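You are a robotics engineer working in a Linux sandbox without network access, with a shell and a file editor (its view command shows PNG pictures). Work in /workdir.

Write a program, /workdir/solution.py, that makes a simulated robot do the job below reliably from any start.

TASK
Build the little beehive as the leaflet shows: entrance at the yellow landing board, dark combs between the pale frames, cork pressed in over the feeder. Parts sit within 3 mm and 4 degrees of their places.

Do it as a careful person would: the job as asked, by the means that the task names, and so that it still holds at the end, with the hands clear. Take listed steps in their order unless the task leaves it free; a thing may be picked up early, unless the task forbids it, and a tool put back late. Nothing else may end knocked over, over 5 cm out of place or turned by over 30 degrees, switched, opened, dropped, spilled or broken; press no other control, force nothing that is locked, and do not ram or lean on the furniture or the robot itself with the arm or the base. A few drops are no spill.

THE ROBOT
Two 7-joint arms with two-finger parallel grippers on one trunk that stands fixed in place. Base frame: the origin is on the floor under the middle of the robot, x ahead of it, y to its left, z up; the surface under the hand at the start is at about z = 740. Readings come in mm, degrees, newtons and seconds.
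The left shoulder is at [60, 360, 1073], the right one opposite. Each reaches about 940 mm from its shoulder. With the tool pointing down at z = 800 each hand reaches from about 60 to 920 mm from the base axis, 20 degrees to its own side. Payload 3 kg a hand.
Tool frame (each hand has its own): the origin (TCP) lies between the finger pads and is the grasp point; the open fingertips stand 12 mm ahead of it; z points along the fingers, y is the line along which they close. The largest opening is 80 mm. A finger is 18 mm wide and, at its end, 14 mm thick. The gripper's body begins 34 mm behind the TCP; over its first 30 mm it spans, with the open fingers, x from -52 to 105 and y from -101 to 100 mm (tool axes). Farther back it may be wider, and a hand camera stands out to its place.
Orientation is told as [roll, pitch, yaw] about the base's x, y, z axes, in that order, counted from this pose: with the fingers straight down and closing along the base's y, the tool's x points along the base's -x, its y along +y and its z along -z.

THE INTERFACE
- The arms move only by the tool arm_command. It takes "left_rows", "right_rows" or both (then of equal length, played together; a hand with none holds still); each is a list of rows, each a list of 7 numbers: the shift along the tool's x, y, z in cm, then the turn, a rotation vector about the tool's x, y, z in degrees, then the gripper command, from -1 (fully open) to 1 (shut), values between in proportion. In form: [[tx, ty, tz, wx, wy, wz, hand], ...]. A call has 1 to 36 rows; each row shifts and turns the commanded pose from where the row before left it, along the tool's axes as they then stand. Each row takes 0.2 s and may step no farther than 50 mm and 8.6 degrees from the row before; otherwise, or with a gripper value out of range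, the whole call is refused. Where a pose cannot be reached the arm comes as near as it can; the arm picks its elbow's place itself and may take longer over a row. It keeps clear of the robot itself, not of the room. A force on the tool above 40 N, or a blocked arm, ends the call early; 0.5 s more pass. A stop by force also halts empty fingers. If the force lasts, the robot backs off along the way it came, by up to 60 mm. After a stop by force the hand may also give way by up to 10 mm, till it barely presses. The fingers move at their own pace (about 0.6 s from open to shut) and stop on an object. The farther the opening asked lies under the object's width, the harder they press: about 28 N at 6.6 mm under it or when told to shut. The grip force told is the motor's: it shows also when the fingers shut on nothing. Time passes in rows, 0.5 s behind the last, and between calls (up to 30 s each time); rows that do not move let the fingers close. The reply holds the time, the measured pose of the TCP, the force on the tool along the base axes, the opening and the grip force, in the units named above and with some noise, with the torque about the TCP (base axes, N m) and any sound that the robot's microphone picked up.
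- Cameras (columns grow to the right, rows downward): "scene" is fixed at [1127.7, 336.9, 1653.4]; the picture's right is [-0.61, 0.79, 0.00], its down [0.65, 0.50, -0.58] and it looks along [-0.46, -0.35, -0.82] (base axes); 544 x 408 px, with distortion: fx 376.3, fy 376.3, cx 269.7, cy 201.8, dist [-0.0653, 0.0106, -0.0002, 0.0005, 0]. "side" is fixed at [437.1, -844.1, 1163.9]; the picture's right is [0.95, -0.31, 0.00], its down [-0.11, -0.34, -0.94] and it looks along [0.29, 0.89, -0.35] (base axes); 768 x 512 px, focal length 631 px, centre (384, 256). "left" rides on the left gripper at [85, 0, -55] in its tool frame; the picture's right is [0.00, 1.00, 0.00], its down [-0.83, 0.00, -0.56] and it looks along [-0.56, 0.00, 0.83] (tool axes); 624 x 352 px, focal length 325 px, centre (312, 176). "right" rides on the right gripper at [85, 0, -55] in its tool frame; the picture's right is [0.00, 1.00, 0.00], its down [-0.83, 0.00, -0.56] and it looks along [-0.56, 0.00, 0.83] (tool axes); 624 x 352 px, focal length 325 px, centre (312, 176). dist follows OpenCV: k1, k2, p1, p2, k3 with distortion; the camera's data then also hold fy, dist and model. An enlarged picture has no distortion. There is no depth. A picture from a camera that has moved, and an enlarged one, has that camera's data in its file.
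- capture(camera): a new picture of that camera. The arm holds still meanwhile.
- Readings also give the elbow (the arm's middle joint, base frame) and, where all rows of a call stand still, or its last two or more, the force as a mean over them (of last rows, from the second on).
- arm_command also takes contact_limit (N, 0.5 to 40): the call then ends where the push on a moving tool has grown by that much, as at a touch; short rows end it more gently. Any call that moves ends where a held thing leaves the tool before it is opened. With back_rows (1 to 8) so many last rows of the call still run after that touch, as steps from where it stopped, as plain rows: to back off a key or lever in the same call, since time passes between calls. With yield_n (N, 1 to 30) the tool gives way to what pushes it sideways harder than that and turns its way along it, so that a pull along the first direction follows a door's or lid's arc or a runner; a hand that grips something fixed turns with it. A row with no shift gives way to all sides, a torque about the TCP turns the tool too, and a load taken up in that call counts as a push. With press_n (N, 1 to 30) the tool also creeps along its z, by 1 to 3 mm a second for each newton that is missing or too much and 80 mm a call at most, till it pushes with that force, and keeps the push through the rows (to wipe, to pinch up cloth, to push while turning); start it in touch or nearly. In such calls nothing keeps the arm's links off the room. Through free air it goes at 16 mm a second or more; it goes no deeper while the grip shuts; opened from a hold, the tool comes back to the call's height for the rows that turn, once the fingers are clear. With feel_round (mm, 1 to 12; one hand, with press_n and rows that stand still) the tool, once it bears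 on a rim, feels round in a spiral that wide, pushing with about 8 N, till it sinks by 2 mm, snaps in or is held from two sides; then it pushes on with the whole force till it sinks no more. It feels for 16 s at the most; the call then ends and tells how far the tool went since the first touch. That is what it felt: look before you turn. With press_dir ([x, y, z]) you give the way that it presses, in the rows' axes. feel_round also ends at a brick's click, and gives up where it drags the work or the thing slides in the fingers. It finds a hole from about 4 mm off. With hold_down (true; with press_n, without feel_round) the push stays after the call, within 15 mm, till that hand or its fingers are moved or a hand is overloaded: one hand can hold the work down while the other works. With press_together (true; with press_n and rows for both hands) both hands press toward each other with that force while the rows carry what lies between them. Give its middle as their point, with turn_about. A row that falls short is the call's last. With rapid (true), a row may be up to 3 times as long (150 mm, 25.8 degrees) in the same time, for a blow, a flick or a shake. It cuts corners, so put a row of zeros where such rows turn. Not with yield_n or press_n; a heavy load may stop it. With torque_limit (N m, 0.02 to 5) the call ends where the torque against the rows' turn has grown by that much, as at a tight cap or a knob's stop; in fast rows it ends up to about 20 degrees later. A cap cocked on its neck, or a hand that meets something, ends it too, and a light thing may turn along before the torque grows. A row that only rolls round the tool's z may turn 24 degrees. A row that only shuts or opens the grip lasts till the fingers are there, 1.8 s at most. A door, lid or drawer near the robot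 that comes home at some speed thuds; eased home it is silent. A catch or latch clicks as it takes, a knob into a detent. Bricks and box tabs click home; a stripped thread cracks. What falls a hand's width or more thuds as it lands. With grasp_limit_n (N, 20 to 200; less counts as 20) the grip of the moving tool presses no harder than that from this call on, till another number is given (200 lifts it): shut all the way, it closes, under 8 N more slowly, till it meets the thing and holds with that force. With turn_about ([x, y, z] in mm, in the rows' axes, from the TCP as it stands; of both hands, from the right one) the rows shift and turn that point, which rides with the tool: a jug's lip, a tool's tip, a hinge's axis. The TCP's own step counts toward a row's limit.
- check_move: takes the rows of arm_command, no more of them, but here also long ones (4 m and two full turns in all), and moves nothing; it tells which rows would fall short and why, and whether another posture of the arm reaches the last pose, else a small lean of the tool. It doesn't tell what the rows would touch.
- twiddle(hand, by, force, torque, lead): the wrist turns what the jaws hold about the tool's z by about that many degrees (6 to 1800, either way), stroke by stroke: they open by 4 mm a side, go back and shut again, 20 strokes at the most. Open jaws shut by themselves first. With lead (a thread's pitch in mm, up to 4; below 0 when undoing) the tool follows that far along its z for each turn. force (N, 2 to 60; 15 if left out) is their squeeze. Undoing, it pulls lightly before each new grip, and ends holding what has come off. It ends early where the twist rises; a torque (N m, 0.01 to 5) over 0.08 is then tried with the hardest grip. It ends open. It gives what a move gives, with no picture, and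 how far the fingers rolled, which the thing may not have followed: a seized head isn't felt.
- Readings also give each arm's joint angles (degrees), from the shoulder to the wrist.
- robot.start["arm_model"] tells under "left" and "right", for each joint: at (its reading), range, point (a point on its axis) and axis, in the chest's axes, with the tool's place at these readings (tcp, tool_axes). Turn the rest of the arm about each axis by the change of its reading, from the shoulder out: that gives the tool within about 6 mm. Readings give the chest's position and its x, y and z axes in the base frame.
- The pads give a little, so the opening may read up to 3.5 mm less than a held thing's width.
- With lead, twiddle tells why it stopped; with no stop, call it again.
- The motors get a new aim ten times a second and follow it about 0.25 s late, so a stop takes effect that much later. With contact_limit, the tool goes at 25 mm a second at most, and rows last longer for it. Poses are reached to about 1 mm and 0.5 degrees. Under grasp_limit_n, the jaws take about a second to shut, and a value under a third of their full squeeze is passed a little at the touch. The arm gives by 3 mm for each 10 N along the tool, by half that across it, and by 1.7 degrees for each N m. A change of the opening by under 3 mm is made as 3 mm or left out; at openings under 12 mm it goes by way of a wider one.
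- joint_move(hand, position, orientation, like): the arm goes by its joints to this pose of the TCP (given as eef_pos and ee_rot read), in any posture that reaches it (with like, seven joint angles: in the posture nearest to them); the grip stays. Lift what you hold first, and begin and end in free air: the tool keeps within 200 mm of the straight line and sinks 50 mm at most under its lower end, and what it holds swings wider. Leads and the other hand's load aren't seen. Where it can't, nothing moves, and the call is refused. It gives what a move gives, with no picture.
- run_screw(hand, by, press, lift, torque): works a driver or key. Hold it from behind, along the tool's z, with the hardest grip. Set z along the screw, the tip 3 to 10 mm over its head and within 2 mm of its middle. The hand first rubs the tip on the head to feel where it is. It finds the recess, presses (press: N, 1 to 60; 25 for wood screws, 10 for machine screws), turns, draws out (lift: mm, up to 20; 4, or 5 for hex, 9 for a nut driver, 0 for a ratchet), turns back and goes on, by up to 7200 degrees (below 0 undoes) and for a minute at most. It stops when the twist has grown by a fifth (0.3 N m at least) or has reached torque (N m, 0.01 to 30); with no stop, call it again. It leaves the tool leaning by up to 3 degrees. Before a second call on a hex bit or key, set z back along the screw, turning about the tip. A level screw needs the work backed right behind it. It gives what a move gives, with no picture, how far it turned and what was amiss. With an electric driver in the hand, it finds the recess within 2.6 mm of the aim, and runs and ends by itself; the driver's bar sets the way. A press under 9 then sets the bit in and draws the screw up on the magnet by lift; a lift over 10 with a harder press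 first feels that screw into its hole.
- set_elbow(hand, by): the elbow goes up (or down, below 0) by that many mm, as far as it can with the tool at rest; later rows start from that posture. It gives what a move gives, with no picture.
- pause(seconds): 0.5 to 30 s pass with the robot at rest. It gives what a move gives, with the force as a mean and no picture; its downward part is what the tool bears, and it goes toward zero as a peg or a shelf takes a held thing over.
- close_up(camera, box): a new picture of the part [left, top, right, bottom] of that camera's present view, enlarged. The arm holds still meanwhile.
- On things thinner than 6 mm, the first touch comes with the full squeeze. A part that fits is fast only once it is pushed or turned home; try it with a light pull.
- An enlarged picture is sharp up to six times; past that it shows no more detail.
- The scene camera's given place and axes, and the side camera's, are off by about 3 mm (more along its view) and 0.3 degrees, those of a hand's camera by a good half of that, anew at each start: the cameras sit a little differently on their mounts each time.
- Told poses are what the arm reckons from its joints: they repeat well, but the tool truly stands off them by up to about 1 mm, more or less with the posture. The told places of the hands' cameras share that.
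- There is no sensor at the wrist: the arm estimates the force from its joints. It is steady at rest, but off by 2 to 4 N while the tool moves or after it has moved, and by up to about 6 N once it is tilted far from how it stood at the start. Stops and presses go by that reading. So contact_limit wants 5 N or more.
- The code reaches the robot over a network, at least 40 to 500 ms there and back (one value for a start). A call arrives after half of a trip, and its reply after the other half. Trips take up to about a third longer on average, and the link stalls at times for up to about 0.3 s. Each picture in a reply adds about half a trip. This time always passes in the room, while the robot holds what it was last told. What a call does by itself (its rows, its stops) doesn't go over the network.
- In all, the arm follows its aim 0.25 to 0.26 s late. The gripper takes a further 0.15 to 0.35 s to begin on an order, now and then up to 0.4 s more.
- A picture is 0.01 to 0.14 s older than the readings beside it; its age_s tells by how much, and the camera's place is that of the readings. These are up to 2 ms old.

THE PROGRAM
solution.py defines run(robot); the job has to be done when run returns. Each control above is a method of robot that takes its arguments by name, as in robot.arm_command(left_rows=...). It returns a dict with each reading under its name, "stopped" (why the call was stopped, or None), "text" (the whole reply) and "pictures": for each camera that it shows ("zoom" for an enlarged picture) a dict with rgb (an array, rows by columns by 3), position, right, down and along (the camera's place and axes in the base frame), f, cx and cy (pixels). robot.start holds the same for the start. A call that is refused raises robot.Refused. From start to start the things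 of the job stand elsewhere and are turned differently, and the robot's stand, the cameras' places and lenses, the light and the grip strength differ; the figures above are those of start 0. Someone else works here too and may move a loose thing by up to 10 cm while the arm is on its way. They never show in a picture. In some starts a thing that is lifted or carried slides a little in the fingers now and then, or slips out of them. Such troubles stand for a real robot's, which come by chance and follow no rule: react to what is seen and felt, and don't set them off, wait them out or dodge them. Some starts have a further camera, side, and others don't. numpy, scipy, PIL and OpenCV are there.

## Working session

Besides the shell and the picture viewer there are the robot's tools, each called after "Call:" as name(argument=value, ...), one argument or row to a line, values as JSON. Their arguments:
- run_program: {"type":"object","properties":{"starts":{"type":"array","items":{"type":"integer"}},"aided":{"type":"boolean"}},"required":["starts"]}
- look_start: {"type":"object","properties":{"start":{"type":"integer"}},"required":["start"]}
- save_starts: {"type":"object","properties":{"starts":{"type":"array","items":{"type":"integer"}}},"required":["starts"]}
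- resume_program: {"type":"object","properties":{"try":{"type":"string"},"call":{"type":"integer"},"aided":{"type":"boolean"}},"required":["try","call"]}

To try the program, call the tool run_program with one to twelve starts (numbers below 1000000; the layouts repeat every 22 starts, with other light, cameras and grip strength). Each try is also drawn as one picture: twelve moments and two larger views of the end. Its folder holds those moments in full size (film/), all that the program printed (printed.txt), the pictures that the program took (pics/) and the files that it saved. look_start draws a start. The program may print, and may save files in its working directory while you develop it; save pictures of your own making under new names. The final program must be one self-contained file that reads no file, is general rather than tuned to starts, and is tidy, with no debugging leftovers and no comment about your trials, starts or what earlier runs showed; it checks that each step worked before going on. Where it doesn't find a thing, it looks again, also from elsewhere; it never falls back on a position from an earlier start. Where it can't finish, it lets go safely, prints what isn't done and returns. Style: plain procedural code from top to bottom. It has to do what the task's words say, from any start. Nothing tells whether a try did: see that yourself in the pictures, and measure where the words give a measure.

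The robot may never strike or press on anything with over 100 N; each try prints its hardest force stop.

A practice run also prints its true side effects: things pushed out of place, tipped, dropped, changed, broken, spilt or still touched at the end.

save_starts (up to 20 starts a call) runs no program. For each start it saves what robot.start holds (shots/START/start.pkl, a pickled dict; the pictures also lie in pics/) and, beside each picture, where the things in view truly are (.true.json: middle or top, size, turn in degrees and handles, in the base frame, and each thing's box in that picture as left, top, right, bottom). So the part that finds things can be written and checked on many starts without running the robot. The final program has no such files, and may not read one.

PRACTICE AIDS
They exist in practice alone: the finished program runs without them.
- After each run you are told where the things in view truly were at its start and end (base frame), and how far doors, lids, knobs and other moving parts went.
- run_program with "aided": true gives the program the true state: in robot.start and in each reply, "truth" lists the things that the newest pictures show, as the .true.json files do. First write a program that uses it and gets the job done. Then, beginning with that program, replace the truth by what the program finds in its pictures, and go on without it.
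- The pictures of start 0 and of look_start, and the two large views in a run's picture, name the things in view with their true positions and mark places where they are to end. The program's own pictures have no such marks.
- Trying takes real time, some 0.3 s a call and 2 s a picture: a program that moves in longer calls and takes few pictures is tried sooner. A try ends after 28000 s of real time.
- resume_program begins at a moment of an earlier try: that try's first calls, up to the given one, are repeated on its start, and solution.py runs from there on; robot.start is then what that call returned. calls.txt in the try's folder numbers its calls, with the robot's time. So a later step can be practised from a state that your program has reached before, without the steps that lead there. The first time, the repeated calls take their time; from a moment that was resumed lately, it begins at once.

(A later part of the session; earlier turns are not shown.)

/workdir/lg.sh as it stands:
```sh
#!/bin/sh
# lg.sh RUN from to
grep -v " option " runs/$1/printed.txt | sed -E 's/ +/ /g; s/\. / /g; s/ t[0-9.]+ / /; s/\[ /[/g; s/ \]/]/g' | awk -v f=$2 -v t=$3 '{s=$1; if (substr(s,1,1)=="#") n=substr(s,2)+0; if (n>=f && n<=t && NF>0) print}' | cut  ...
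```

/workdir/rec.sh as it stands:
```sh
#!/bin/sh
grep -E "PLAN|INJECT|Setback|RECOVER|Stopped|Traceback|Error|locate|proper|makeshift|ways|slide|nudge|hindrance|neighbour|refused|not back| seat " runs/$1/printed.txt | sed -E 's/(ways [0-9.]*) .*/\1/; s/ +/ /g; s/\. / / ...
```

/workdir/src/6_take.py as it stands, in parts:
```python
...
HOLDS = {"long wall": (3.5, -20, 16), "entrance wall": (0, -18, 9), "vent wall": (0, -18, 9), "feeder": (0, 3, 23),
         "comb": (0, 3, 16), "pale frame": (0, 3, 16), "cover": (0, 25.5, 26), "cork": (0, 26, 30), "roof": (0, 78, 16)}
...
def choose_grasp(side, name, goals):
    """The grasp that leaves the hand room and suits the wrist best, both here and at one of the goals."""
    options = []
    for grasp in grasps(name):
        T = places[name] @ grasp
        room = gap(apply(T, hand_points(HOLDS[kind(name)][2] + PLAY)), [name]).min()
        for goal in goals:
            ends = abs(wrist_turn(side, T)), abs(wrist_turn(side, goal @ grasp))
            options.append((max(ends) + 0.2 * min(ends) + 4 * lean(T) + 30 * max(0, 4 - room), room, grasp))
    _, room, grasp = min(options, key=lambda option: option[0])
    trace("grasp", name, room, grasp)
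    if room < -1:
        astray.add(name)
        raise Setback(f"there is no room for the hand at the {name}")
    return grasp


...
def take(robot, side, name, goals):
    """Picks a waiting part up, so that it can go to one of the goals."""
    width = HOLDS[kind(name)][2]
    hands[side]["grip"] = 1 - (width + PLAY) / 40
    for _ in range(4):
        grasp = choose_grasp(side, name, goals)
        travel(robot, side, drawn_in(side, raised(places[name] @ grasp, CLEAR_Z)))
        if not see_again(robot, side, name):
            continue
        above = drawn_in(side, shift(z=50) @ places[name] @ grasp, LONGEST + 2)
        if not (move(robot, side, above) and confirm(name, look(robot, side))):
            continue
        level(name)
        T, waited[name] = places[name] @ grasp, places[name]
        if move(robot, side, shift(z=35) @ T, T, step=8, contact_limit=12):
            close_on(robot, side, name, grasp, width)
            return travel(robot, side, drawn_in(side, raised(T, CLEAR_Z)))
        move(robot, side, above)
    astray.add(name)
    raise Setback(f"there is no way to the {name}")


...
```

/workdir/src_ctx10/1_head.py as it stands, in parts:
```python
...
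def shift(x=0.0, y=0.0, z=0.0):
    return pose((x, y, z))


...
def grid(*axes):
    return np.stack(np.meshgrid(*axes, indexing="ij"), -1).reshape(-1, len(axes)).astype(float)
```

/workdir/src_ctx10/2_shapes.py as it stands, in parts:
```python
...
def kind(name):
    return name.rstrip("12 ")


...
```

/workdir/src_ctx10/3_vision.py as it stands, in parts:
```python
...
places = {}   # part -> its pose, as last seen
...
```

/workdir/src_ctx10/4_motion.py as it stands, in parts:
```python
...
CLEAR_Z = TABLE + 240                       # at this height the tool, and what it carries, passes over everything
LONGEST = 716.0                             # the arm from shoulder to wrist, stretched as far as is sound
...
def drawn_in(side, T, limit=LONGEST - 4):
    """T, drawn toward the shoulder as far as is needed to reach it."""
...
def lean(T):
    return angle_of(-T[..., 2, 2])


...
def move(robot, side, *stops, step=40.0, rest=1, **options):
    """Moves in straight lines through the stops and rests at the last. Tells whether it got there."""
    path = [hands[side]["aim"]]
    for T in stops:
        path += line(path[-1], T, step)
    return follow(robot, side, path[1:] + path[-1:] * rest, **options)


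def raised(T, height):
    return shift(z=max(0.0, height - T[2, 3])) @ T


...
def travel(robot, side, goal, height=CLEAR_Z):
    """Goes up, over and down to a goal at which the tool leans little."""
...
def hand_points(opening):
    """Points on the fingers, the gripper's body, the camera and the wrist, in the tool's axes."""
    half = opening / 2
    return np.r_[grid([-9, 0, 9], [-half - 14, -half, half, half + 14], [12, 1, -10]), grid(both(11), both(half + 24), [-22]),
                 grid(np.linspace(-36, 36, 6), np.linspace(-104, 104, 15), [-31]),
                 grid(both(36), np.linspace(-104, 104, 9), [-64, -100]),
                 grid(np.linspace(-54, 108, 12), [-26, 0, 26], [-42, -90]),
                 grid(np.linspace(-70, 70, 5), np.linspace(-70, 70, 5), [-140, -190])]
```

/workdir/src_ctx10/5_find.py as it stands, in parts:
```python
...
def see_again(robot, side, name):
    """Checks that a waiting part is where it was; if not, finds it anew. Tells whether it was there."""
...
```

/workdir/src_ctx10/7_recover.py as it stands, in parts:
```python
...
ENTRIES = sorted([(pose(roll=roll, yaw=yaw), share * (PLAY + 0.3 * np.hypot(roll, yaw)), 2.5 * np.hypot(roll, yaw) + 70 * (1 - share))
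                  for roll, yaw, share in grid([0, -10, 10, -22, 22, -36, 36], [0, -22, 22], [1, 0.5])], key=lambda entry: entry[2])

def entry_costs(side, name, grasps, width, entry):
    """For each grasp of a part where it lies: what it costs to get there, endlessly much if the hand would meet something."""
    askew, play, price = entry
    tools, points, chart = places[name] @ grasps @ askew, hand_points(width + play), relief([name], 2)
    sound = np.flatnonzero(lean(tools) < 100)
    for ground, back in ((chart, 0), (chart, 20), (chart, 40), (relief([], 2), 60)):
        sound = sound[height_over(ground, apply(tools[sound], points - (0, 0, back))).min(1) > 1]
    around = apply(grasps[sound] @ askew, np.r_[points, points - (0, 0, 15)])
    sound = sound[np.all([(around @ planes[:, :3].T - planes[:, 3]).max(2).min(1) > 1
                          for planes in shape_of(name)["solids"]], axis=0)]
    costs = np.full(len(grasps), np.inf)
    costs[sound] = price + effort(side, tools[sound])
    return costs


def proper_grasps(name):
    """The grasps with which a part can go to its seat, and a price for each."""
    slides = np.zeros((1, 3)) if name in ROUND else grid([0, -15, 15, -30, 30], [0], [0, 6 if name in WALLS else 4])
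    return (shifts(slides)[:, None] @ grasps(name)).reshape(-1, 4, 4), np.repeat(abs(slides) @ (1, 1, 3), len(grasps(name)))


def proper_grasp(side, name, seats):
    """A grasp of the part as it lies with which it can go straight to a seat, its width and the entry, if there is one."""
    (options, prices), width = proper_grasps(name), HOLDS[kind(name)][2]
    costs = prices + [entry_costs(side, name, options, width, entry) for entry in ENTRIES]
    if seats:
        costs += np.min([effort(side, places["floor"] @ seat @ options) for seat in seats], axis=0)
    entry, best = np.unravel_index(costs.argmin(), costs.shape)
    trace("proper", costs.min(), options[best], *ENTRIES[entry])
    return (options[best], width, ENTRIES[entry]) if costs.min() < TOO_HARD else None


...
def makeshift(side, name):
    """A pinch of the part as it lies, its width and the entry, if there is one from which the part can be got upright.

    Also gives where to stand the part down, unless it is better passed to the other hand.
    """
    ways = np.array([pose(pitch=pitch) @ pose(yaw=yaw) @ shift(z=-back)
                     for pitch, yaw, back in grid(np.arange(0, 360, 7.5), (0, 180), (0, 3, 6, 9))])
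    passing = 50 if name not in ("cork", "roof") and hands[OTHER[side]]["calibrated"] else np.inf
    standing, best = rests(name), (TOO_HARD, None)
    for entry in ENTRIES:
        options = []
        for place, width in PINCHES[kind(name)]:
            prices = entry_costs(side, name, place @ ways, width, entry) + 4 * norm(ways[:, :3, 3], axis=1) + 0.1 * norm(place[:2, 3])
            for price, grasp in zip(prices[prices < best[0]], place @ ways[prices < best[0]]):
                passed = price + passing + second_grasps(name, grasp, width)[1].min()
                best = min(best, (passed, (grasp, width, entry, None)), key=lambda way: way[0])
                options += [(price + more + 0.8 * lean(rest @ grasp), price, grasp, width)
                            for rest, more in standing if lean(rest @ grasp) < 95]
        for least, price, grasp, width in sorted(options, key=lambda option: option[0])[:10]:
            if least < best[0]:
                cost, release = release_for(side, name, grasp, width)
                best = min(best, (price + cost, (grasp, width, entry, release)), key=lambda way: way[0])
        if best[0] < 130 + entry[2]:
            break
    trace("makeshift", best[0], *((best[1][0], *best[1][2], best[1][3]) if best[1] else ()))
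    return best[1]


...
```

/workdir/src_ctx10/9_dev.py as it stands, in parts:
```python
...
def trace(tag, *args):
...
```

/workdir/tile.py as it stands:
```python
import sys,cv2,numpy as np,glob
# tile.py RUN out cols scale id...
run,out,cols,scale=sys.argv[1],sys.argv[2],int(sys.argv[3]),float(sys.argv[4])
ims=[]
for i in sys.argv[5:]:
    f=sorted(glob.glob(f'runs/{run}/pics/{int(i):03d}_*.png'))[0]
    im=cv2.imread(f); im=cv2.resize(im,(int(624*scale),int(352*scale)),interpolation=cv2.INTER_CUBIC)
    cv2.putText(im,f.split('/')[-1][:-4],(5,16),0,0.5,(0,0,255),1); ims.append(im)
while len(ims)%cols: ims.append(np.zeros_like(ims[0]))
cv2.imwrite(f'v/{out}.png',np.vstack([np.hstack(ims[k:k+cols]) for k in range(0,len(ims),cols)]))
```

Call:
run_program(
  starts=[75,53,55,60,66],
  aided=true,
)

```text
start 75: the program ran to its end; ended at 857 s after 414 calls; force stops 0; side effects: none; picture: runs/042_start75/film.png
truly, at the start (base frame, mm): hive floor middle [857.0, -12.0, 802.0], turned -88.0 degrees; long wall middle [768.0, 295.0, 802.0], turned 90.0 degrees; long wall middle [820.0, 294.0, 802.0], turned 90.0 degrees; entrance wall middle [668.0, 296.0, 802.0], turned -90.0 degrees; vent wall middle [720.0, 295.0, 802.0], turned -90.0 degrees; foundation frame middle [622.0, -418.0, 794.0], turned -4.0 degrees; comb frame middle [631.0, -268.0, 794.0], turned -4.0 degrees; comb frame middle [635.0, -218.0, 794.0], turned -4.0 degrees; foundation frame middle [625.0, -368.0, 794.0], turned -4.0 degrees; frame feeder middle [628.0, -318.0, 794.0], turned -4.0 degrees; inner cover middle [645.0, -41.0, 757.0], turned -85.0 degrees; hive roof middle [821.0, -302.0, 780.0], turned -92.0 degrees; cork middle [603.0, 128.0, 752.0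], turned -111.0 degrees; slotted stand middle [628.0, -318.0, 754.0], turned -4.0 degrees; slotted stand middle [746.0, 295.0, 754.0], turned -90.0 degrees
truly, at the end (base frame, mm): hive floor middle [671.0, -13.0, 802.0], turned -100.0 degrees; long wall middle [606.0, -21.0, 812.0], turned -100.0 degrees; long wall middle [729.0, -42.0, 812.0], turned 80.0 degrees; entrance wall middle [684.0, 63.0, 812.0], turned -10.0 degrees; vent wall middle [652.0, -126.0, 812.0], turned -10.0 degrees; foundation frame middle [679.0, 32.0, 812.0], turned -10.0 degrees; comb frame middle [668.0, -31.0, 812.0], turned -10.0 degrees; comb frame middle [673.0, -1.0, 812.0], turned -10.0 degrees; foundation frame middle [662.0, -63.0, 812.0], turned -10.0 degrees; frame feeder middle [657.0, -96.0, 812.0], turned -10.0 degrees; inner cover middle [668.0, -30.0, 876.0], turned -100.0 degrees; hive roof middle [667.0, -31.0, 893.0], turned -100.0 degrees; cork middle [657.0, -93.0, 873.0], turned -110.0 degrees
2   -0.1    0.1] err [-0.1 -0.3  0.7  0.2 -0.1 -0.1] F [ 2.1  1.4 -1.4] w 27.7 
The hive is built.

start 53: the program ran to its end; ended at 883 s after 454 calls; force stops 0; side effects: none; picture: runs/042_start53/film.png
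truly, at the start (base frame, mm): hive floor middle [857.0, -12.0, 802.0], turned -88.0 degrees; long wall middle [768.0, 295.0, 802.0], turned 90.0 degrees; long wall middle [820.0, 294.0, 802.0], turned 90.0 degrees; entrance wall middle [668.0, 296.0, 802.0], turned -90.0 degrees; vent wall middle [720.0, 295.0, 802.0], turned -90.0 degrees; foundation frame middle [622.0, -418.0, 794.0], turned -4.0 degrees; comb frame middle [631.0, -268.0, 794.0], turned -4.0 degrees; comb frame middle [635.0, -218.0, 794.0], turned -4.0 degrees; foundation frame middle [625.0, -368.0, 794.0], turned -4.0 degrees; frame feeder middle [628.0, -318.0, 794.0], turned -4.0 degrees; inner cover middle [645.0, -41.0, 757.0], turned -85.0 degrees; hive roof middle [821.0, -302.0, 780.0], turned -92.0 degrees; cork middle [603.0, 128.0, 752.0], turned -111.0 degrees; slotted stand middle [628.0, -318.0, 754.0], turned -4.0 degrees; slotted stand middle [746.0, 295.0, 754.0], turned -90.0 degrees
truly, at the end (base frame, mm): hive floor middle [689.0, -12.0, 802.0], turned -100.0 degrees; long wall middle [624.0, -21.0, 812.0], turned -100.0 degrees; long wall middle [748.0, -42.0, 812.0], turned 80.0 degrees; entrance wall middle [702.0, 63.0, 812.0], turned -10.0 degrees; vent wall middle [670.0, -126.0, 812.0], turned -10.0 degrees; foundation frame middle [697.0, 31.0, 812.0], turned -10.0 degrees; comb frame middle [685.0, -32.0, 812.0], turned -10.0 degrees; comb frame middle [691.0, 1.0, 812.0], turned -10.0 degrees; foundation frame middle [680.0, -63.0, 812.0], turned -10.0 degrees; frame feeder middle [674.0, -95.0, 812.0], turned -10.0 degrees; inner cover middle [686.0, -31.0, 876.0], turned -100.0 degrees; hive roof middle [685.0, -31.0, 893.0], turned -100.0 degrees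; cork middle [675.0, -94.0, 873.0], turned -84.0 degrees
     0.2    0. ] err [-0.4 -0.3  0.   0.   0.2  0. ] F [-0.7 -2.  -2. ] w 27.7 
The hive is built.

start 55: the program ran to its end; ended at 970 s after 493 calls; force stops 0; side effects: none; picture: runs/042_start55/film.png
truly, at the start (base frame, mm): hive floor middle [876.0, -15.0, 802.0], turned -84.0 degrees; long wall middle [794.0, 270.0, 802.0], turned 78.0 degrees; long wall middle [845.0, 259.0, 802.0], turned 78.0 degrees; entrance wall middle [695.0, 290.0, 802.0], turned -102.0 degrees; vent wall middle [746.0, 280.0, 802.0], turned -102.0 degrees; foundation frame middle [620.0, -439.0, 794.0], turned -7.0 degrees; comb frame middle [639.0, -291.0, 794.0], turned -7.0 degrees; comb frame middle [645.0, -241.0, 794.0], turned -7.0 degrees; foundation frame middle [626.0, -390.0, 794.0], turned -7.0 degrees; frame feeder middle [632.0, -340.0, 794.0], turned -7.0 degrees; inner cover middle [644.0, 9.0, 757.0], turned -93.0 degrees; hive roof middle [838.0, -332.0, 780.0], turned -90.0 degrees; cork middle [628.0, 254.0, 752.0], turned -81.0 degrees; slotted stand middle [632.0, -340.0, 754.0], turned -7.0 degrees
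truly, at the end (base frame, mm): hive floor middle [667.0, 27.0, 802.0], turned -100.0 degrees; long wall middle [602.0, 18.0, 812.0], turned -100.0 degrees; long wall middle [726.0, -3.0, 812.0], turned 80.0 degrees; entrance wall middle [680.0, 102.0, 812.0], turned -10.0 degrees; vent wall middle [648.0, -87.0, 812.0], turned -10.0 degrees; foundation frame middle [675.0, 71.0, 812.0], turned -9.0 degrees; comb frame middle [664.0, 7.0, 812.0], turned -10.0 degrees; comb frame middle [669.0, 39.0, 812.0], turned -10.0 degrees; foundation frame middle [659.0, -24.0, 812.0], turned -9.0 degrees; frame feeder middle [654.0, -55.0, 812.0], turned -10.0 degrees; inner cover middle [665.0, 7.0, 876.0], turned -100.0 degrees; hive roof middle [664.0, 8.0, 893.0], turned -100.0 degrees; cork middle [654.0, -56.0, 873.0], turned 64.0 degrees
     0.1    0. ] err [ 1.3  0.  -0.2  0.   0.1  0. ] F [-1.9  0.2 -0.1] w 27.7 
The hive is built.

start 60: the program ran to its end; ended at 877 s after 400 calls; force stops 0; side effects: none; picture: runs/042_start60/film.png
truly, at the start (base frame, mm): hive floor middle [859.0, -12.0, 802.0], turned -80.0 degrees; long wall middle [773.0, 308.0, 802.0], turned 94.0 degrees; long wall middle [825.0, 311.0, 802.0], turned 94.0 degrees; entrance wall middle [673.0, 301.0, 802.0], turned -86.0 degrees; vent wall middle [725.0, 305.0, 802.0], turned -86.0 degrees; foundation frame middle [630.0, -403.0, 794.0], turned -5.0 degrees; comb frame middle [643.0, -254.0, 794.0], turned -5.0 degrees; comb frame middle [648.0, -204.0, 794.0], turned -5.0 degrees; foundation frame middle [634.0, -354.0, 794.0], turned -5.0 degrees; frame feeder middle [639.0, -304.0, 794.0], turned -5.0 degrees; inner cover middle [652.0, -11.0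, 757.0], turned -87.0 degrees; hive roof middle [820.0, -290.0, 780.0], turned -90.0 degrees; cork middle [575.0, 202.0, 752.0], turned -68.0 degrees; slotted stand middle [751.0, 306.0, 754.0], turned -86.0 degrees; slotted stand middle [639.0, -304.0, 754.0], turned -5.0 degrees
truly, at the end (base frame, mm): hive floor middle [673.0, 27.0, 802.0], turned -100.0 degrees; long wall middle [607.0, 19.0, 812.0], turned -100.0 degrees; long wall middle [731.0, -3.0, 812.0], turned 80.0 degrees; entrance wall middle [686.0, 103.0, 812.0], turned -10.0 degrees; vent wall middle [652.0, -87.0, 812.0], turned -10.0 degrees; foundation frame middle [681.0, 71.0, 812.0], turned 170.0 degrees; comb frame middle [670.0, 8.0, 812.0], turned -10.0 degrees; comb frame middle [674.0, 39.0, 812.0], turned -10.0 degrees; foundation frame middle [664.0, -23.0, 812.0], turned -10.0 degrees; frame feeder middle [657.0, -55.0, 812.0], turned -10.0 degrees; inner cover middle [669.0, 8.0, 876.0], turned -100.0 degrees; hive roof middle [670.0, 8.0, 893.0], turned -100.0 degrees; cork middle [658.0, -55.0, 873.0], turned -95.0 degrees
-0.1   -0.3   -0.3] err [ 1.8  0.9 -0.8  0.1 -0.3  0.3] F [0.2 0.  0.2] w 28.0 
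The hive is built.

start 66: the program ran to its end; ended at 711 s after 392 calls; force stops 0; side effects: none; picture: runs/042_start66/film.png
truly, at the start (base frame, mm): hive floor middle [846.0, 10.0, 802.0], turned -96.0 degrees; long wall middle [729.0, 327.0, 802.0], turned 115.0 degrees; long wall middle [777.0, 349.0, 802.0], turned 115.0 degrees; entrance wall middle [638.0, 285.0, 802.0], turned -65.0 degrees; vent wall middle [685.0, 307.0, 802.0], turned -65.0 degrees; foundation frame middle [616.0, -391.0, 794.0], turned -5.0 degrees; comb frame middle [628.0, -241.0, 794.0], turned -5.0 degrees; comb frame middle [632.0, -191.0, 794.0], turned -5.0 degrees; foundation frame middle [620.0, -341.0, 794.0], turned -5.0 degrees; frame feeder middle [624.0, -291.0, 794.0], turned -5.0 degrees; inner cover middle [644.0, 11.0, 757.0], turned -82.0 degrees; hive roof middle [828.0, -302.0, 780.0], turned -90.0 degrees; cork middle [705.0, 164.0, 752.0], turned -85.0 degrees; slotted stand middle [624.0, -291.0, 754.0], turned -5.0 degrees; slotted stand middle [709.0, 318.0, 754.0], turned -65.0 degrees
truly, at the end (base frame, mm): hive floor middle [649.0, -3.0, 802.0], turned -100.0 degrees; long wall middle [584.0, -12.0, 812.0], turned -100.0 degrees; long wall middle [708.0, -33.0, 812.0], turned 80.0 degrees; entrance wall middle [662.0, 73.0, 812.0], turned -10.0 degrees; vent wall middle [630.0, -117.0, 812.0], turned -10.0 degrees; foundation frame middle [657.0, 41.0, 812.0], turned -10.0 degrees; comb frame middle [646.0, -23.0, 812.0], turned -10.0 degrees; comb frame middle [651.0, 10.0, 812.0], turned -10.0 degrees; foundation frame middle [641.0, -53.0, 812.0], turned -10.0 degrees; frame feeder middle [636.0, -85.0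, 812.0], turned -10.0 degrees; inner cover middle [646.0, -21.0, 876.0], turned -99.0 degrees; hive roof middle [646.0, -21.0, 893.0], turned -100.0 degrees; cork middle [635.0, -84.0, 873.0], turned -93.0 degrees
2   -0.1    0. ] err [ 0.9 -0.8  0.7 -0.2 -0.1 -0. ] F [ 0.4 -0.5  0.7] w 27.9 
The hive is built.
```

```bash
cd /workdir && for s in 75 53 55 60 66; do echo "== $s"; sh rec.sh 042_start$s 0 130; grep " grasp " runs/042_start$s/printed.txt | sed -E 's/ +/ /g' | awk '{k=$3; for(i=3;i<=NF;i++) if ($i ~ /^-?[0-9]+\.[0-9][0-9]$/) {printf "%s:%s ", k,$i; break}} END{print ""}'; grep -c snap runs/042_start$s/printed.txt; grep " seat " runs/042_start$s/printed.txt | awk '{printf "%s ", ($3=="cork")?$4:$NF} END{print ""}'; done; grep "grasp cork" runs/042*/printed.txt | sed -E 's/ +/ /g'
```

```text
== 75
Setback: there is no way to the cork
#347 RECOVER cork
#355 locate cork [602.2 129.1 740.5 -0.1 0 169 ] 0.82 
#355 proper 20.83 [ 0 0 26 180 18 -75.] [0 0 0 0 0 0.] 16.00 0.00
cover:37.63 long:3.95 long:10.30 entrance:10.61 vent:57.96 feeder:8.52 comb:12.40 comb:7.41 pale:12.24 pale:62.88 cover:139.41 cork:6.72 cork:4.52 cork:7.39 cork:7.27 roof:82.17 
1
0.41 0.63 0.45 0.73 1.77 1.15 1.12 1.02 1.12 0.89 1.08 0.30 
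== 53
Setback: the cover slipped out of the fingers
#27 RECOVER cover
#34 locate cover [753.8 555.1 739.7 -0.2 -0.1 -86.5] 0.92 
#34 proper 1.33 [ 0 0 25.5 180 0 180 ] [0 0 0 0 0 0.] 16.00 0.00
Setback: the cover slipped out of the fingers
#328 RECOVER cover
#336 locate cover [759.5 560.5 740 -0.3 -0 -90.1] 0.91 
#336 proper 2.94 [ 0 0 25.5 180 0 -90 ] [0 0 0 0 0 0.] 16.00 0.00
Setback: there is no way to the cork
#384 RECOVER cork
#392 locate cork [604.1 128 740.3 -0.4 -1.8 24.2] 0.90 
#392 proper 20.07 [ 0 0 26 180 18 60.] [0 0 0 0 0 0.] 16.00 0.00
cover:37.56 long:3.99 long:11.46 entrance:10.91 vent:57.35 feeder:8.00 comb:10.79 comb:7.52 pale:12.06 pale:62.59 cover:139.31 cork:1.96 cork:1.83 cork:1.77 cork:1.95 roof:82.07 
1
1.83 0.48 0.41 0.54 1.61 0.80 1.60 1.63 1.93 0.90 1.09 1.12 
== 55
Setback: the long wall 1 slipped out of the fingers
#67 RECOVER long wall 1
#75 neighbour long wall 2 [848.1 258.4 854.8 -0.4 -0 78.2] 0.83 False
#75 neighbour entrance wall [695.4 290.6 855 -0.2 -0 78 ] 0.94 False
#75 neighbour vent wall [746.5 280 855.1 -0.2 -0 77.9] 0.75 False
#75 locate long wall 1 [792 265.6 854.6 -2.6 -0.1 77.8] 0.77 
#81 locate long wall 1 [791.6 266 855.2 -2.6 0 77.7] 0.76 
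#81 proper 36.64 [ 0 3.5 -14 180 0 180 ] [0 0 0 0 0 0.] 16.00 0.00
Setback: the comb 2 slipped out of the fingers
#250 RECOVER comb 2
#258 neighbour pale frame 1 [ 626 -388.9 838.9 -0.4 -0 -6.9] 0.78 False
#258 locate comb 2 [ 644.8 -240.4 838.5 -0.1 0.1 172.5] 0.81 
#258 proper 1.66 [ 0 0 3 180 0 -0.] [0 0 0 0 0 0.] 16.00 0.00
Setback: the cork slipped out of the fingers
#377 RECOVER cork
#385 locate cork [631.6 36 886.1 -91.6 22.7 58.5] 0.73 
#391 locate cork [631.1 35.2 886.9 -97.1 -56.5 62.7] 0.83 
#391 proper 173.61 [ 0 0 26 180 0 -60.] [ 0 0 0 22 0 -22.] 25.33 77.78
Setback: the cork missed its hole
Setback: the cork missed its hole
Setback: the cork missed its hole
cover:40.46 long:3.61 long:9.96 entrance:11.21 vent:57.96 feeder:7.79 comb:10.67 comb:35.64 pale:11.17 pale:62.44 cover:129.29 cork:4.50 roof:81.91 
1
0.84 0.57 0.41 0.63 1.59 1.20 0.96 1.18 1.19 1.42 0.97 0.38 
== 60
Setback: the pale frame 1 slipped out of the fingers
#251 RECOVER pale frame 1
#259 neighbour pale frame 2 [ 629.4 -402.8 839.1 0.1 0.1 174.8] 0.74 False
#259 locate pale frame 1 [ 634.1 -353.5 838.9 0.3 0.1 -5.2] 0.76 
#265 locate pale frame 1 [ 634.3 -353.4 838.8 -0.1 -0.1 -5.2] 0.86 
#265 proper 1.44 [ 0 0 3 180 0 180.] [0 0 0 0 0 0.] 16.00 0.00
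cover:18.13 long:3.80 long:10.70 entrance:11.16 vent:57.67 feeder:8.55 comb:12.06 comb:8.31 pale:12.04 pale:63.00 cover:138.50 cork:26.09 roof:82.10 
1
0.58 0.52 0.29 0.44 1.28 1.16 1.15 0.72 1.09 0.64 1.09 0.79 
== 66
cover:32.31 long:3.91 long:11.18 entrance:11.27 vent:57.99 feeder:7.21 comb:8.89 comb:8.14 pale:11.11 pale:61.70 cover:54.93 cork:8.34 roof:81.73 
1
0.90 0.68 0.36 0.40 1.41 1.67 1.79 1.80 1.89 1.45 1.43 0.72 
runs/042_start53/printed.txt:#360 grasp cork 1.96 [ 0. 0. 26. 180. 0. 90.]
runs/042_start53/printed.txt:#366 grasp cork 1.83 [ 0. 0. 26. 180. 0. 90.]
runs/042_start53/printed.txt:#372 grasp cork 1.77 [ 0. 0. 26. 180. 0. 90.]
runs/042_start53/printed.txt:#378 grasp cork 1.95 [ 0. 0. 26. 180. 0. 90.]
runs/042_start55/printed.txt:#368 grasp cork 4.50 [ 0. 0. 26. -180. 0. -165.]
runs/042_start60/printed.txt:#345 grasp cork 26.09 [ 0. 0. 26. 180. 0. -45.]
runs/042_start66/printed.txt:#333 grasp cork 8.34 [ 0. 0. 26. 180. 0. 105.]
runs/042_start75/printed.txt:#331 grasp cork 6.72 [ 0. 0. 26. 180. 18. -45.]
runs/042_start75/printed.txt:#335 grasp cork 4.52 [ 0. 0. 26. 180. 18. 105.]
runs/042_start75/printed.txt:#339 grasp cork 7.39 [ 0. 0. 26. 180. 18. 90.]
runs/042_start75/printed.txt:#343 grasp cork 7.27 [ 0. 0. 26. 180. 18. 75.]
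```

```bash
cd /workdir && sh lg.sh 042_start75 331 339 150; sh lg.sh 042_start53 360 366 150;  sh lg.sh 042_start55 391 450 150 | grep -v " hive " | cut -c1-130 | head -60
```

```text
#331 hive right [667.9 -31.3 739.8 0 -0 -99.8] 0.91
#331 measure cover [-0.48 -0.51 0.68 -0.01 0.05 -0.06] 0.88 each [0.97 0.95 0 0.92] [667.6 -30.6 739.9 0 0 -99.7]
#331 seat cover 0.89
#331 STEP cork
#331 grasp cork 6.72 [0 0 26 180 18 -45.]
 #332 l n14 [602.4 129.1 979.9 0.1 -18 -56.3] err [0.2 0.2 0 -0.1 -0 0] F [0.9 0 1.1] w 46.1 
#333 confirm cork [602.5 129.5 740 0 -0 168.8] 0.00 [602.4 128.8 740 0 0 168.7]
#333 find cork [820 -27.5 740 0 0 -144] 0.00
 #334 l n17 [568.6 128.7 1137.9 0.1 10 -0.2] err [0.5 -0.1 0.3 -0.1 -0 0.2] F [1.9 0.9 -0.1] w 46.1 
#335 find cork [602.7 129.1 740 0 -0 -0.1] 0.78
#335 grasp cork 4.52 [0 0 26 180 18 105.]
 #336 l n19 [603 128.8 979.7 0.1 -18.2 -75.3] err [-0.3 0.2 0.4 -0.1 -0.2 0.2] F [2.6 2 0.5] w 46.1 
#337 confirm cork [602.5 129.1 740 -0 -0 -0.3] 0.00 [602.7 129.1 740 0 0 -0.1]
#337 find cork [812.5 -40 740 0 0 -48] 0.00
 #338 l n19 [569.4 129 1138.2 0 9.8 0] err [0.1 -0.1 -0.1 0 -0.2 0] F [0.3 0.5 0.6] w 46.1 
#339 find cork [602.6 129 740 -0 -0 24.1] 0.83
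#339 grasp cork 7.39 [0 0 26 180 18 90.]
#360 hive right [685.7 -32.5 739.9 -0 -0 -100.1] 0.90
#360 measure cover [0.45 -0.29 0.65 0.07 0.05 -0.01] 0.80 each [0.92 0.94 0 0.94] [686.1 -31.1 739.8 -0 -0 -99.9]
#360 seat cover 0.90
#360 STEP cork
#360 grasp cork 1.96 [0 0 26 180 0 90.]
 #361 l n14 [602.9 127.5 980.7 0 0.1 -66] err [-0.4 -0.5 -0.7 -0 0.1 0.1] F [2.1 -1.6 -1.5] w 46.0 
#362 confirm cork [603.2 127.8 740 -0 0 24.9] 0.85 [603.2 128.1 740 0 0 24.1]
 #363 l n9 [605.3 126 824.4 0.7 -1.8 -65.1] err [-2.5 1.1 -8.4 -0.7 -1.8 0] F [0.9 -1.1 16.7] w 46.0 
#364 confirm cork [603.3 128 740 -0 -0 24.1] 0.97 [603.2 127.8 740 0 0 24.9]
 #365 l n8 [607.2 125.6 823.5 1.3 -2.9 -65.6] err [-3.8 2.6 -57.5 -1.3 -2.9 -0.3] F [1.6 1 2] w 46.0 stopped in row 2 (left hand): the force on the to
 #366 l n2 [605.6 126.2 824.9 0.6 -1.1 -64.9] err [-2.4 1.5 -8.9 -0.6 -1.1 -0.2] F [4.2 -2.4 14.6] w 46.0 
#366 grasp cork 1.83 [0 0 26 180 0 90.]
#391 locate cork [631.1 35.2 886.9 -97.1 -56.5 62.7] 0.83 
#391 proper 173.61 [0 0 26 180 0 -60.] [0 0 0 22 0 -22.] 25.33 77.78
 #392 l n1 [669.2 173.8 1090.1 -0.2 -11 -110] err [-0.3 -0 -0 0.1 -0 -0] F [0 -0.3 -1.1] w 55.4 
 #393 l n0 [619.7 61.2 1049.4 -152.9 84 15.8] err [-0.6 -0.1 -0.4 -0.2 -0 -0.2] F [-1.3 -0.8 -5.8] w 55.4 
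#393 joints [46.8 8.9 -13.4 134.4 -154.3 60.6 -16] [45.5 8.85 -12.01 134.39 -153.99 60.75 -16.51]
#394 reach every row is in reach
 #395 l n8 [550.6 61.1 890.3 -153.3 84 15.5] err [0.3 -0 -0.2 -0.1 0 -0.2] F [-1.1 -0.3 -5.9] w 55.4 
 #396 l n2 [550.4 61.1 880.1 -152.9 84 15.8] err [0.6 0 -0.4 -0.2 -0 -0.2] F [-1.1 -1.9 -5.9] w 55.4 
 #397 l n8 [578.1 55.9 882.8 -152.9 84 15.9] err [0.6 -0.3 -0.1 -0.1 -0 -0.1] F [-2.2 -3 -6.3] w 55.4 
 #398 l n12 [609 49.2 885.1 -152.8 84 16] err [0.4 0.1 -0.4 -0.1 -0 -0.1] F [-1.6 -0.2 -6.5] w 55.4 
 #399 l n1 [608.9 49.1 885.1 -152.8 84 15.9] err [0.4 0.2 -0.5 -0.2 -0 -0.1] F [-1.9 0 -6.5] w 28.8 
 #400 l n4 [609.2 49.3 913.6 -152.7 84.1 16] err [0.9 -0 -0.2 -0.2 -0.1 -0.2] F [-1 -1.1 -7] w 28.8 
 #401 l n11 [620 49.5 1050.4 -152.9 84 15.9] err [0.4 -0.3 -0 -0.1 -0 -0.1] F [-2.3 -0.5 -6] w 28.8 
 #402 l n2 [620 49.5 1050.3 -152.8 84 15.9] err [0.3 -0.3 -0 -0.2 -0 -0.1] F [-2.1 -0.5 -6.2] w 28.8 
 #403 l n0 [619.7 199.6 1089.9 0.2 0 -44.9] err [-0.1 -0.5 0.1 -0.2 0 -0.1] F [-0.6 -0.3 -1.1] w 28.8 
#403 joints [18 5.1 -2 109.4 0.1 65.4 -28.9] [13.04 5.15 3 109.25 -0.29 65.61 -28.84]
 #404 r n17 [456 -239.4 1156.8 0.2 -32.8 49.8] err [0.5 -0.5 0.4 -0.1 0.2 0.2] F [-1.6 0.8 -1.4] w 79.6 
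 #405 l n13 [652.5 -55 954.6 -0.1 0 -69.1] err [0.1 -0.4 0.4 0.1 -0 -0.2] F [0.4 -0.1 -0.5] w 28.8 
#407 measure cork [-0.24 -0.83 -0.42 -0.41 1.65 0] 0.40 each [0.4 0.35 0 0.94] [663.5 9.1 739.9 0 0 -99.4]
 #409 l n3 [653 -56 921 -0.1 0 -69.1] err [0.4 -0.2 -0.2 0.1 -0 -0.1] F [0.1 0.1 -0.9] w 28.8 
#411 measure cork [-0.43 -1.07 -1.02 -0.41 1.23 0.01] 0.41 each [0.45 0.39 0 0.95] [663.7 9 739.9 0 -0 -99.4]
 #413 l n3 [653.6 -56.7 906 -0.1 0 -69.1] err [0 0.2 -0.2 0.1 -0 -0.1] F [1.5 0.1 -0.1] w 28.8 
 #414 l n3 [653.4 -56.4 900.3 -0.1 0 -69.1] err [0 0.3 -0.3 -0 -0 0] F [0.3 0.1 -1.8] w 28.8 
 #415 l n15 [653.2 -56.4 896.8 0.1 -0.2 -69.1] err [0.1 0.1 -10.8 -0.2 -0.2 -0] F [0 -0.6 -1.5] w 28.8 stopped in row 10 (left han
#415 cork [0.21 0.07 -1.21] [0 -0.6 -1.5]
Setback: the cork missed its hole
 #416 l n8 [652.7 -56.6 979.9 0 0.2 -69.1] err [-0 -0.5 0.1 0.1 0.4 0] F [-0.4 -0.6 -1.1] w 28.8 
 #417 l n2 [652.4 -55 955.8 -1.1 0.4 -69.6] err [0.3 -0.7 0.2 -0.2 0.2 0.2] F [0.2 -0.4 -1.1] w 28.8 
#419 measure cork [-0.05 -1.49 0.23 -0.32 0.79 -0.04] 0.43 each [0.52 0.42 0 0.92] [663 8.9 739.9 0 -0 -99.4]
 #421 l n3 [654.7 -56.9 919.9 -1.1 0.4 -69.6] err [0.2 -0.1 0.2 -0.1 0.1 0.1] F [0.6 0.4 -1.1] w 28.8 
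#423 measure cork [-0.4 -1.26 1.49 0.85 2.14 0] 0.53 each [0.4 0.69 0 0.94] [662.6 9.2 739.8 0 -0 -99.3]
 #425 l n3 [653.4 -57 904.2 -1.1 0.4 -69.6] err [0.1 -0.7 -0.4 -0.1 0.1 0.1] F [0.4 -0.7 -2.1] w 28.8 
 #426 l n3 [653.3 -57.2 897.4 -1.1 0.4 -69.6] err [-0.2 -0.8 0.2 0 0 -0] F [1 -0.2 0] w 28.8 
 #427 l n3 [654.4 -56.2 897.4 -1.1 0.4 -69.6] err [0.2 -0 0.4 0 0 -0] F [0.6 -0.4 0.1] w 28.8 
 #428 l n3 [654.4 -56.3 897.4 -1.1 0.4 -69.6] err [0.4 0.4 0.5 0 0 -0] F [0.5 -0.3 -0.2] w 28.8 
 #429 l n3 [653.7 -56.8 898.4 -1.1 0.4 -69.6] err [0.4 0 -0.3 0 0 -0] F [-0.4 0.6 1.2] w 28.8 
 #430 l n16 [653.6 -57.1 896.5 -1.1 0.4 -69.6] err [0.3 -0.4 -12.4 0 0 -0] F [0.3 0.5 -0.1] w 28.8 stopped in row 9 (left hand): t
#430 cork [-0.37 -0.34 0.9] [0.3 0.5 -0.1]
Setback: the cork missed its hole
 #431 l n8 [653.9 -56.4 980 -1.1 0.4 -69.6] err [0.6 0.5 -0 0 0 0] F [-0.4 0 -0.9] w 28.8 
 #432 l n2 [652.4 -55.3 952.7 -1.5 2.1 -69.6] err [0.3 0.1 0.6 0.1 0.3 0.2] F [-0.4 0 -0.3] w 28.8 
#434 measure cork [-0.75 -1.63 1.74 -0.26 1.19 0] 0.48 each [0.49 0.7 0 0.96] [663 9.3 739.9 0 -0 -99.3]
 #436 l n3 [654.7 -58.5 917.9 -1.5 2.1 -69.6] err [-0.6 -0 0.7 0 0.2 0.2] F [1.2 -0.8 -1.2] w 28.8 
#438 measure cork [0.01 -2.13 1.42 -1.48 0.61 -0.03] 0.42 each [0.5 0.73 0 0.95] [662.4 9.3 739.8 0 -0 -99.3]
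 #440 l n3 [654.5 -58.5 903.8 -1.5 2.1 -69.6] err [-0.4 -0.5 0.5 0 0.2 0.2] F [0 0.3 -0.7] w 28.8 
 #441 l n3 [654.7 -58.4 897.5 -1.5 2.1 -69.6] err [0.2 -0.2 0 -0 -0 -0] F [1.1 0.3 -0.2] w 28.1 
 #442 l n15 [655 -57.9 895.8 -1.6 2.2 -69.6] err [1 -0.1 -12.3 0.1 0.1 -0] F [-0.1 1.4 -0.1] w 28.1 stopped in row 6 (left hand): 
#442 cork [-0.01 0.59 0.31] [-0.1 1.4 -0.1]
Setback: the cork missed its hole
 #443 l n9 [654.5 -58.6 979.8 -1.6 2.1 -69.6] err [-0.5 -0.7 0.2 0 -0.1 0] F [-0.1 0 -1.4] w 28.1 
 #444 l n2 [652 -56 953.9 -1.5 -0.9 -69.2] err [-0.6 -0.3 -0.4 0.2 0.1 -0.1] F [0 -0.8 -0.6] w 28.1 
#446 measure cork [-0.87 -0.68 -0.74 -1.68 2.86 0.08] 0.75 each [0.86 0.88 0 0.95] [663.3 8.2 739.8 0 0 -99.4]
 #448 l n3 [653.9 -55.8 920.6 -1.5 -0.9 -69.2] err [0 -0.5 0 0.2 0.1 -0] F [1 0 -0.4] w 28.1 
#450 measure cork [-0.75 -0.57 -0.89 -1.29 2.58 0.07] 0.68 each [0.8 0.79 0 0.95] [663.4 8.1 739.8 0 0 -99.4]
```

```bash
cd /workdir && ls runs/042_start55/pics | grep png | tail -44 | tr '\n' ' '; cat replay.py | head -60; cat ov.py
```

```text
402_zoom.png 409_left.png 410_zoom.png 412_left.png 414_left.png 424_left.png 426_left.png 428_left.png 430_zoom.png 432_zoom.png 434_zoom.png 450_left.png 451_zoom.png 452_left.png 454_left.png 455_zoom.png 456_left.png 462_left.png 463_zoom.png 464_left.png 466_left.png 467_zoom.png 468_left.png 478_left.png 479_zoom.png 480_left.png 482_left.png 483_zoom.png 484_left.png 490_left.png 491_zoom.png 492_left.png 494_left.png 495_zoom.png 496_left.png 512_left.png 515_right.png 517_right.png 523_right.png 524_zoom.png 526_right.png 527_zoom.png 536_right.png 537_zoom.png """replay.py RUN [until] [show=call,call..] [cur]: replays the run's own solution.py (or the current one) on the recorded replies."""
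import sys,pickle,glob,cv2,numpy as np,importlib.util,json
run=sys.argv[1]; until=int(sys.argv[2]) if len(sys.argv)>2 else 10**6
show=set(map(int,sys.argv[3].split(','))) if len(sys.argv)>3 else set()
spec=importlib.util.spec_from_file_location('S','solution.py' if 'cur' in sys.argv else f'runs/{run}/solution.py'); S=importlib.util.module_from_spec(spec); spec.loader.exec_module(S)
from ov import overlay
start,log=pickle.load(open(f'runs/{run}/replies.pkl','rb'))
start['pictures']={f.split('_')[-1][:-4]:{'rgb':cv2.imread(f)[...,::-1]} for f in glob.glob(f'runs/{run}/pics/000_*.png')}
pics=[f for f in sorted(glob.glob(f'runs/{run}/pics/*.png'),key=lambda f:int(f.split('/')[-1].split('_')[0])) if not f.split('/')[-1].startswith('000')]
class End(BaseException): pass
class R:
    class Refused(Exception): pass
    def __init__(s): s.start=start; s.k=0; s.p=0; s.replay=True
    def __getattr__(s,name):
        def call(**kw):
            if s.k>=min(len(log),until): raise End()
            n,r=log[s.k]; s.k+=1
            if n!=name: print('DIVERGED',s.k,n,name); raise End()
            if 'refused' in r: raise s.Refused(r['refused'])
            for p in r.get('pictures',{}).values(): p['rgb']=cv2.imread(pics[s.p])[...,::-1]; s.p+=1
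            return r
        return call
VIEWS=[]
vo=S.view_of
def view_of(p,side):
    v=vo(p,side); v['rgb']=p['rgb']; VIEWS.append(v); del VIEWS[:-6]; return v
S.view_of=view_of
def hook(tag,args):
    c=S.CALLS[0]
    if c in show and tag in('measure','confirm','locate'):
        name=args[0]
        if tag=='measure': ims=[overlay(S,v,[(name,S.places[name]),('floor',S.places['floor'])]) for v in VIEWS[-2:]]
        elif tag=='locate': ims=[overlay(S,v,[(name,args[1])]) for v in args[3]]
        else: ims=[overlay(S,VIEWS[-1],[(name,args[1])])]
        cv2.imwrite(f'v/r{c}.png',np.vstack(ims))
S.HOOK[0]=hook
if __name__=='__main__':
    try: S.run(R())
    except End: pass
import cv2,numpy as np
def overlay(S,v,parts,k=2):
    im=cv2.resize(np.ascontiguousarray(v['rgb'][...,::-1]),None,fx=k,fy=k,interpolation=cv2.INTER_CUBIC)
    for name,T in parts:
        e=S.find_edges(v,name,T,2); miss,scale,_,_=S.edge_misses(v,T,e)
        at=S.pixels(v,S.apply(S.inv(S.camera(v))@T,e[0]))
        ok=(e[3]>.1)&(abs(miss)<np.hypot(.85,.45*scale))
        for p,o in zip(at,ok): cv2.circle(im,tuple(int(x) for x in np.round(((p+.5)*k-.5)*16)),14,(0,255,0) if o else (0,0,255),-1,cv2.LINE_AA,4)
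    return im
```

```bash
cd /workdir && python3 tile.py 042_start55 t 2 0.9 450 451 454 455 490 491
```

```text
(no output)
```

View /workdir/v/t.png

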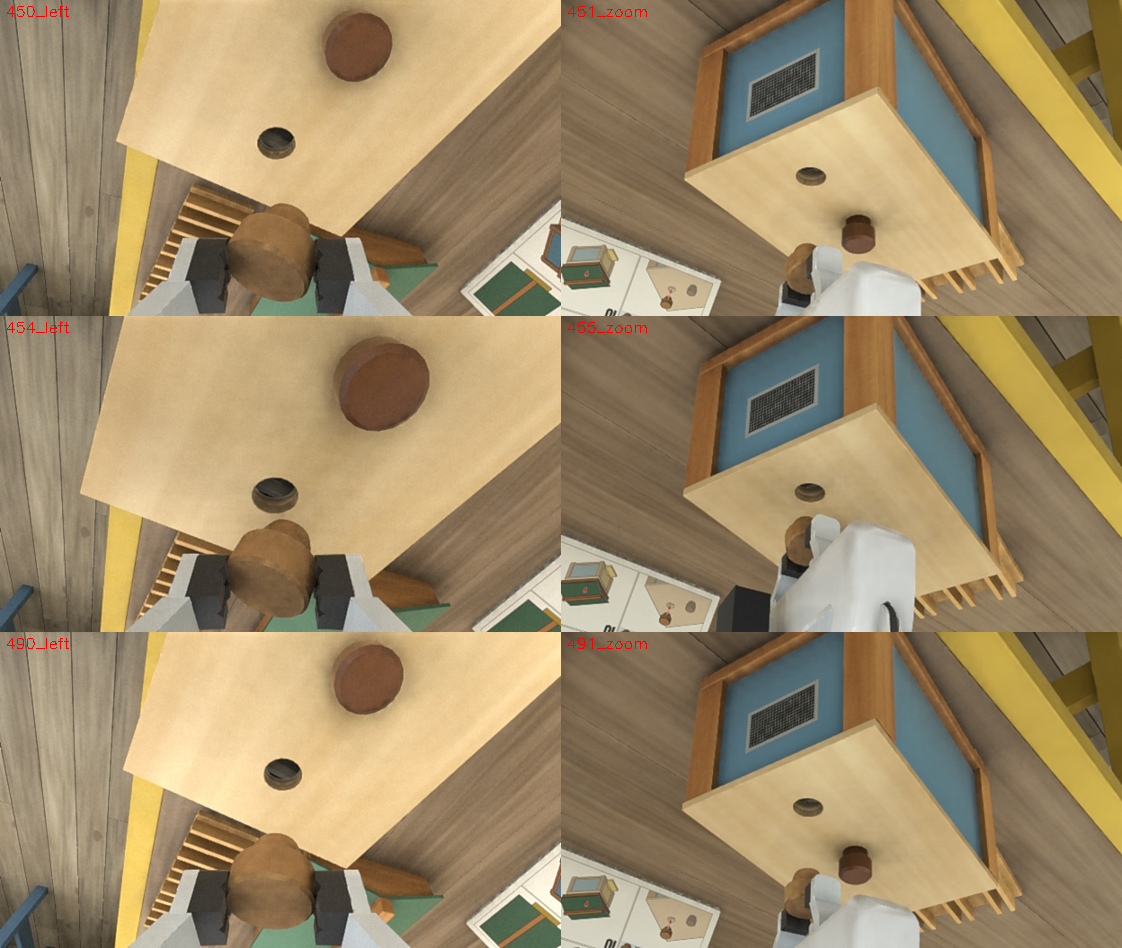

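```bash
cd /workdir && python3 - <<'E'
p='src/6_take.py'; s=open(p).read()
s=s.replace("4 * lean(T) + 30 * max(0, 4 - room)","3 * lean(T) + 30 * max(0, 6 - room)")
s=s.replace('''        travel(robot, side, drawn_in(side, raised(places[name] @ grasp, CLEAR_Z)))
        if not see_again(robot, side, name):
            continue
        above = drawn_in(side, shift(z=50) @ places[name] @ grasp, LONGEST + 2)
''','''        T = places[name] @ grasp
        travel(robot, side, drawn_in(side, raised(T @ shift(z=T[2, 3] - CLEAR_Z), CLEAR_Z)))
        if not see_again(robot, side, name):
            continue
        above = drawn_in(side, places[name] @ grasp @ shift(z=-50), LONGEST + 2)
''')
s=s.replace("if move(robot, side, shift(z=35) @ T, T, step=8, contact_limit=12):","if move(robot, side, T @ shift(z=-35), T, step=8, contact_limit=12):")
open(p,'w').write(s)
p='src/4_motion.py'; s=open(p).read()
s=s.replace("grid(np.linspace(-54, 108, 12), [-26, 0, 26], [-42, -90]),","grid(np.linspace(-54, 108, 12), [-26, 0, 26], [-42, -90]), grid([-54, 108], [-19, -13, -6, 6, 13, 19], [-42]),")
open(p,'w').write(s)
p='src/7_recover.py'; s=open(p).read()
s=s.replace('''def entry_costs(side, name, grasps, width, entry):
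    """For each grasp of a part where it lies: what it costs to get there, endlessly much if the hand would meet something."""
    askew, play, price = entry
''','''def entries_for(name):
    """The cork does not turn to the pads."""
    return [entry for entry in ENTRIES if name != "cork" or np.allclose(entry[0], np.eye(4))]


def entry_costs(side, name, grasps, width, entry):
    """For each grasp of a part where it lies: what it costs to get there, endlessly much if the hand would meet something."""
    askew, play, price = entry
''')
s=s.replace('''    (options, prices), width = proper_grasps(name), HOLDS[kind(name)][2]
    costs = prices + [entry_costs(side, name, options, width, entry) for entry in ENTRIES]
''','''    (options, prices), width, entries = proper_grasps(name), HOLDS[kind(name)][2], entries_for(name)
    costs = prices + [entry_costs(side, name, options, width, entry) for entry in entries]
''')
s=s.replace('''    trace("proper", costs.min(), options[best], *ENTRIES[entry])
    return (options[best], width, ENTRIES[entry])''','''    trace("proper", costs.min(), options[best], *entries[entry])
    return (options[best], width, entries[entry])''')
s=s.replace('''    for entry in ENTRIES:
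        options = []''','''    for entry in entries_for(name):
        options = []''')
open(p,'w').write(s)
E
sh mkexp.sh drops
```

```text
(no output)
```

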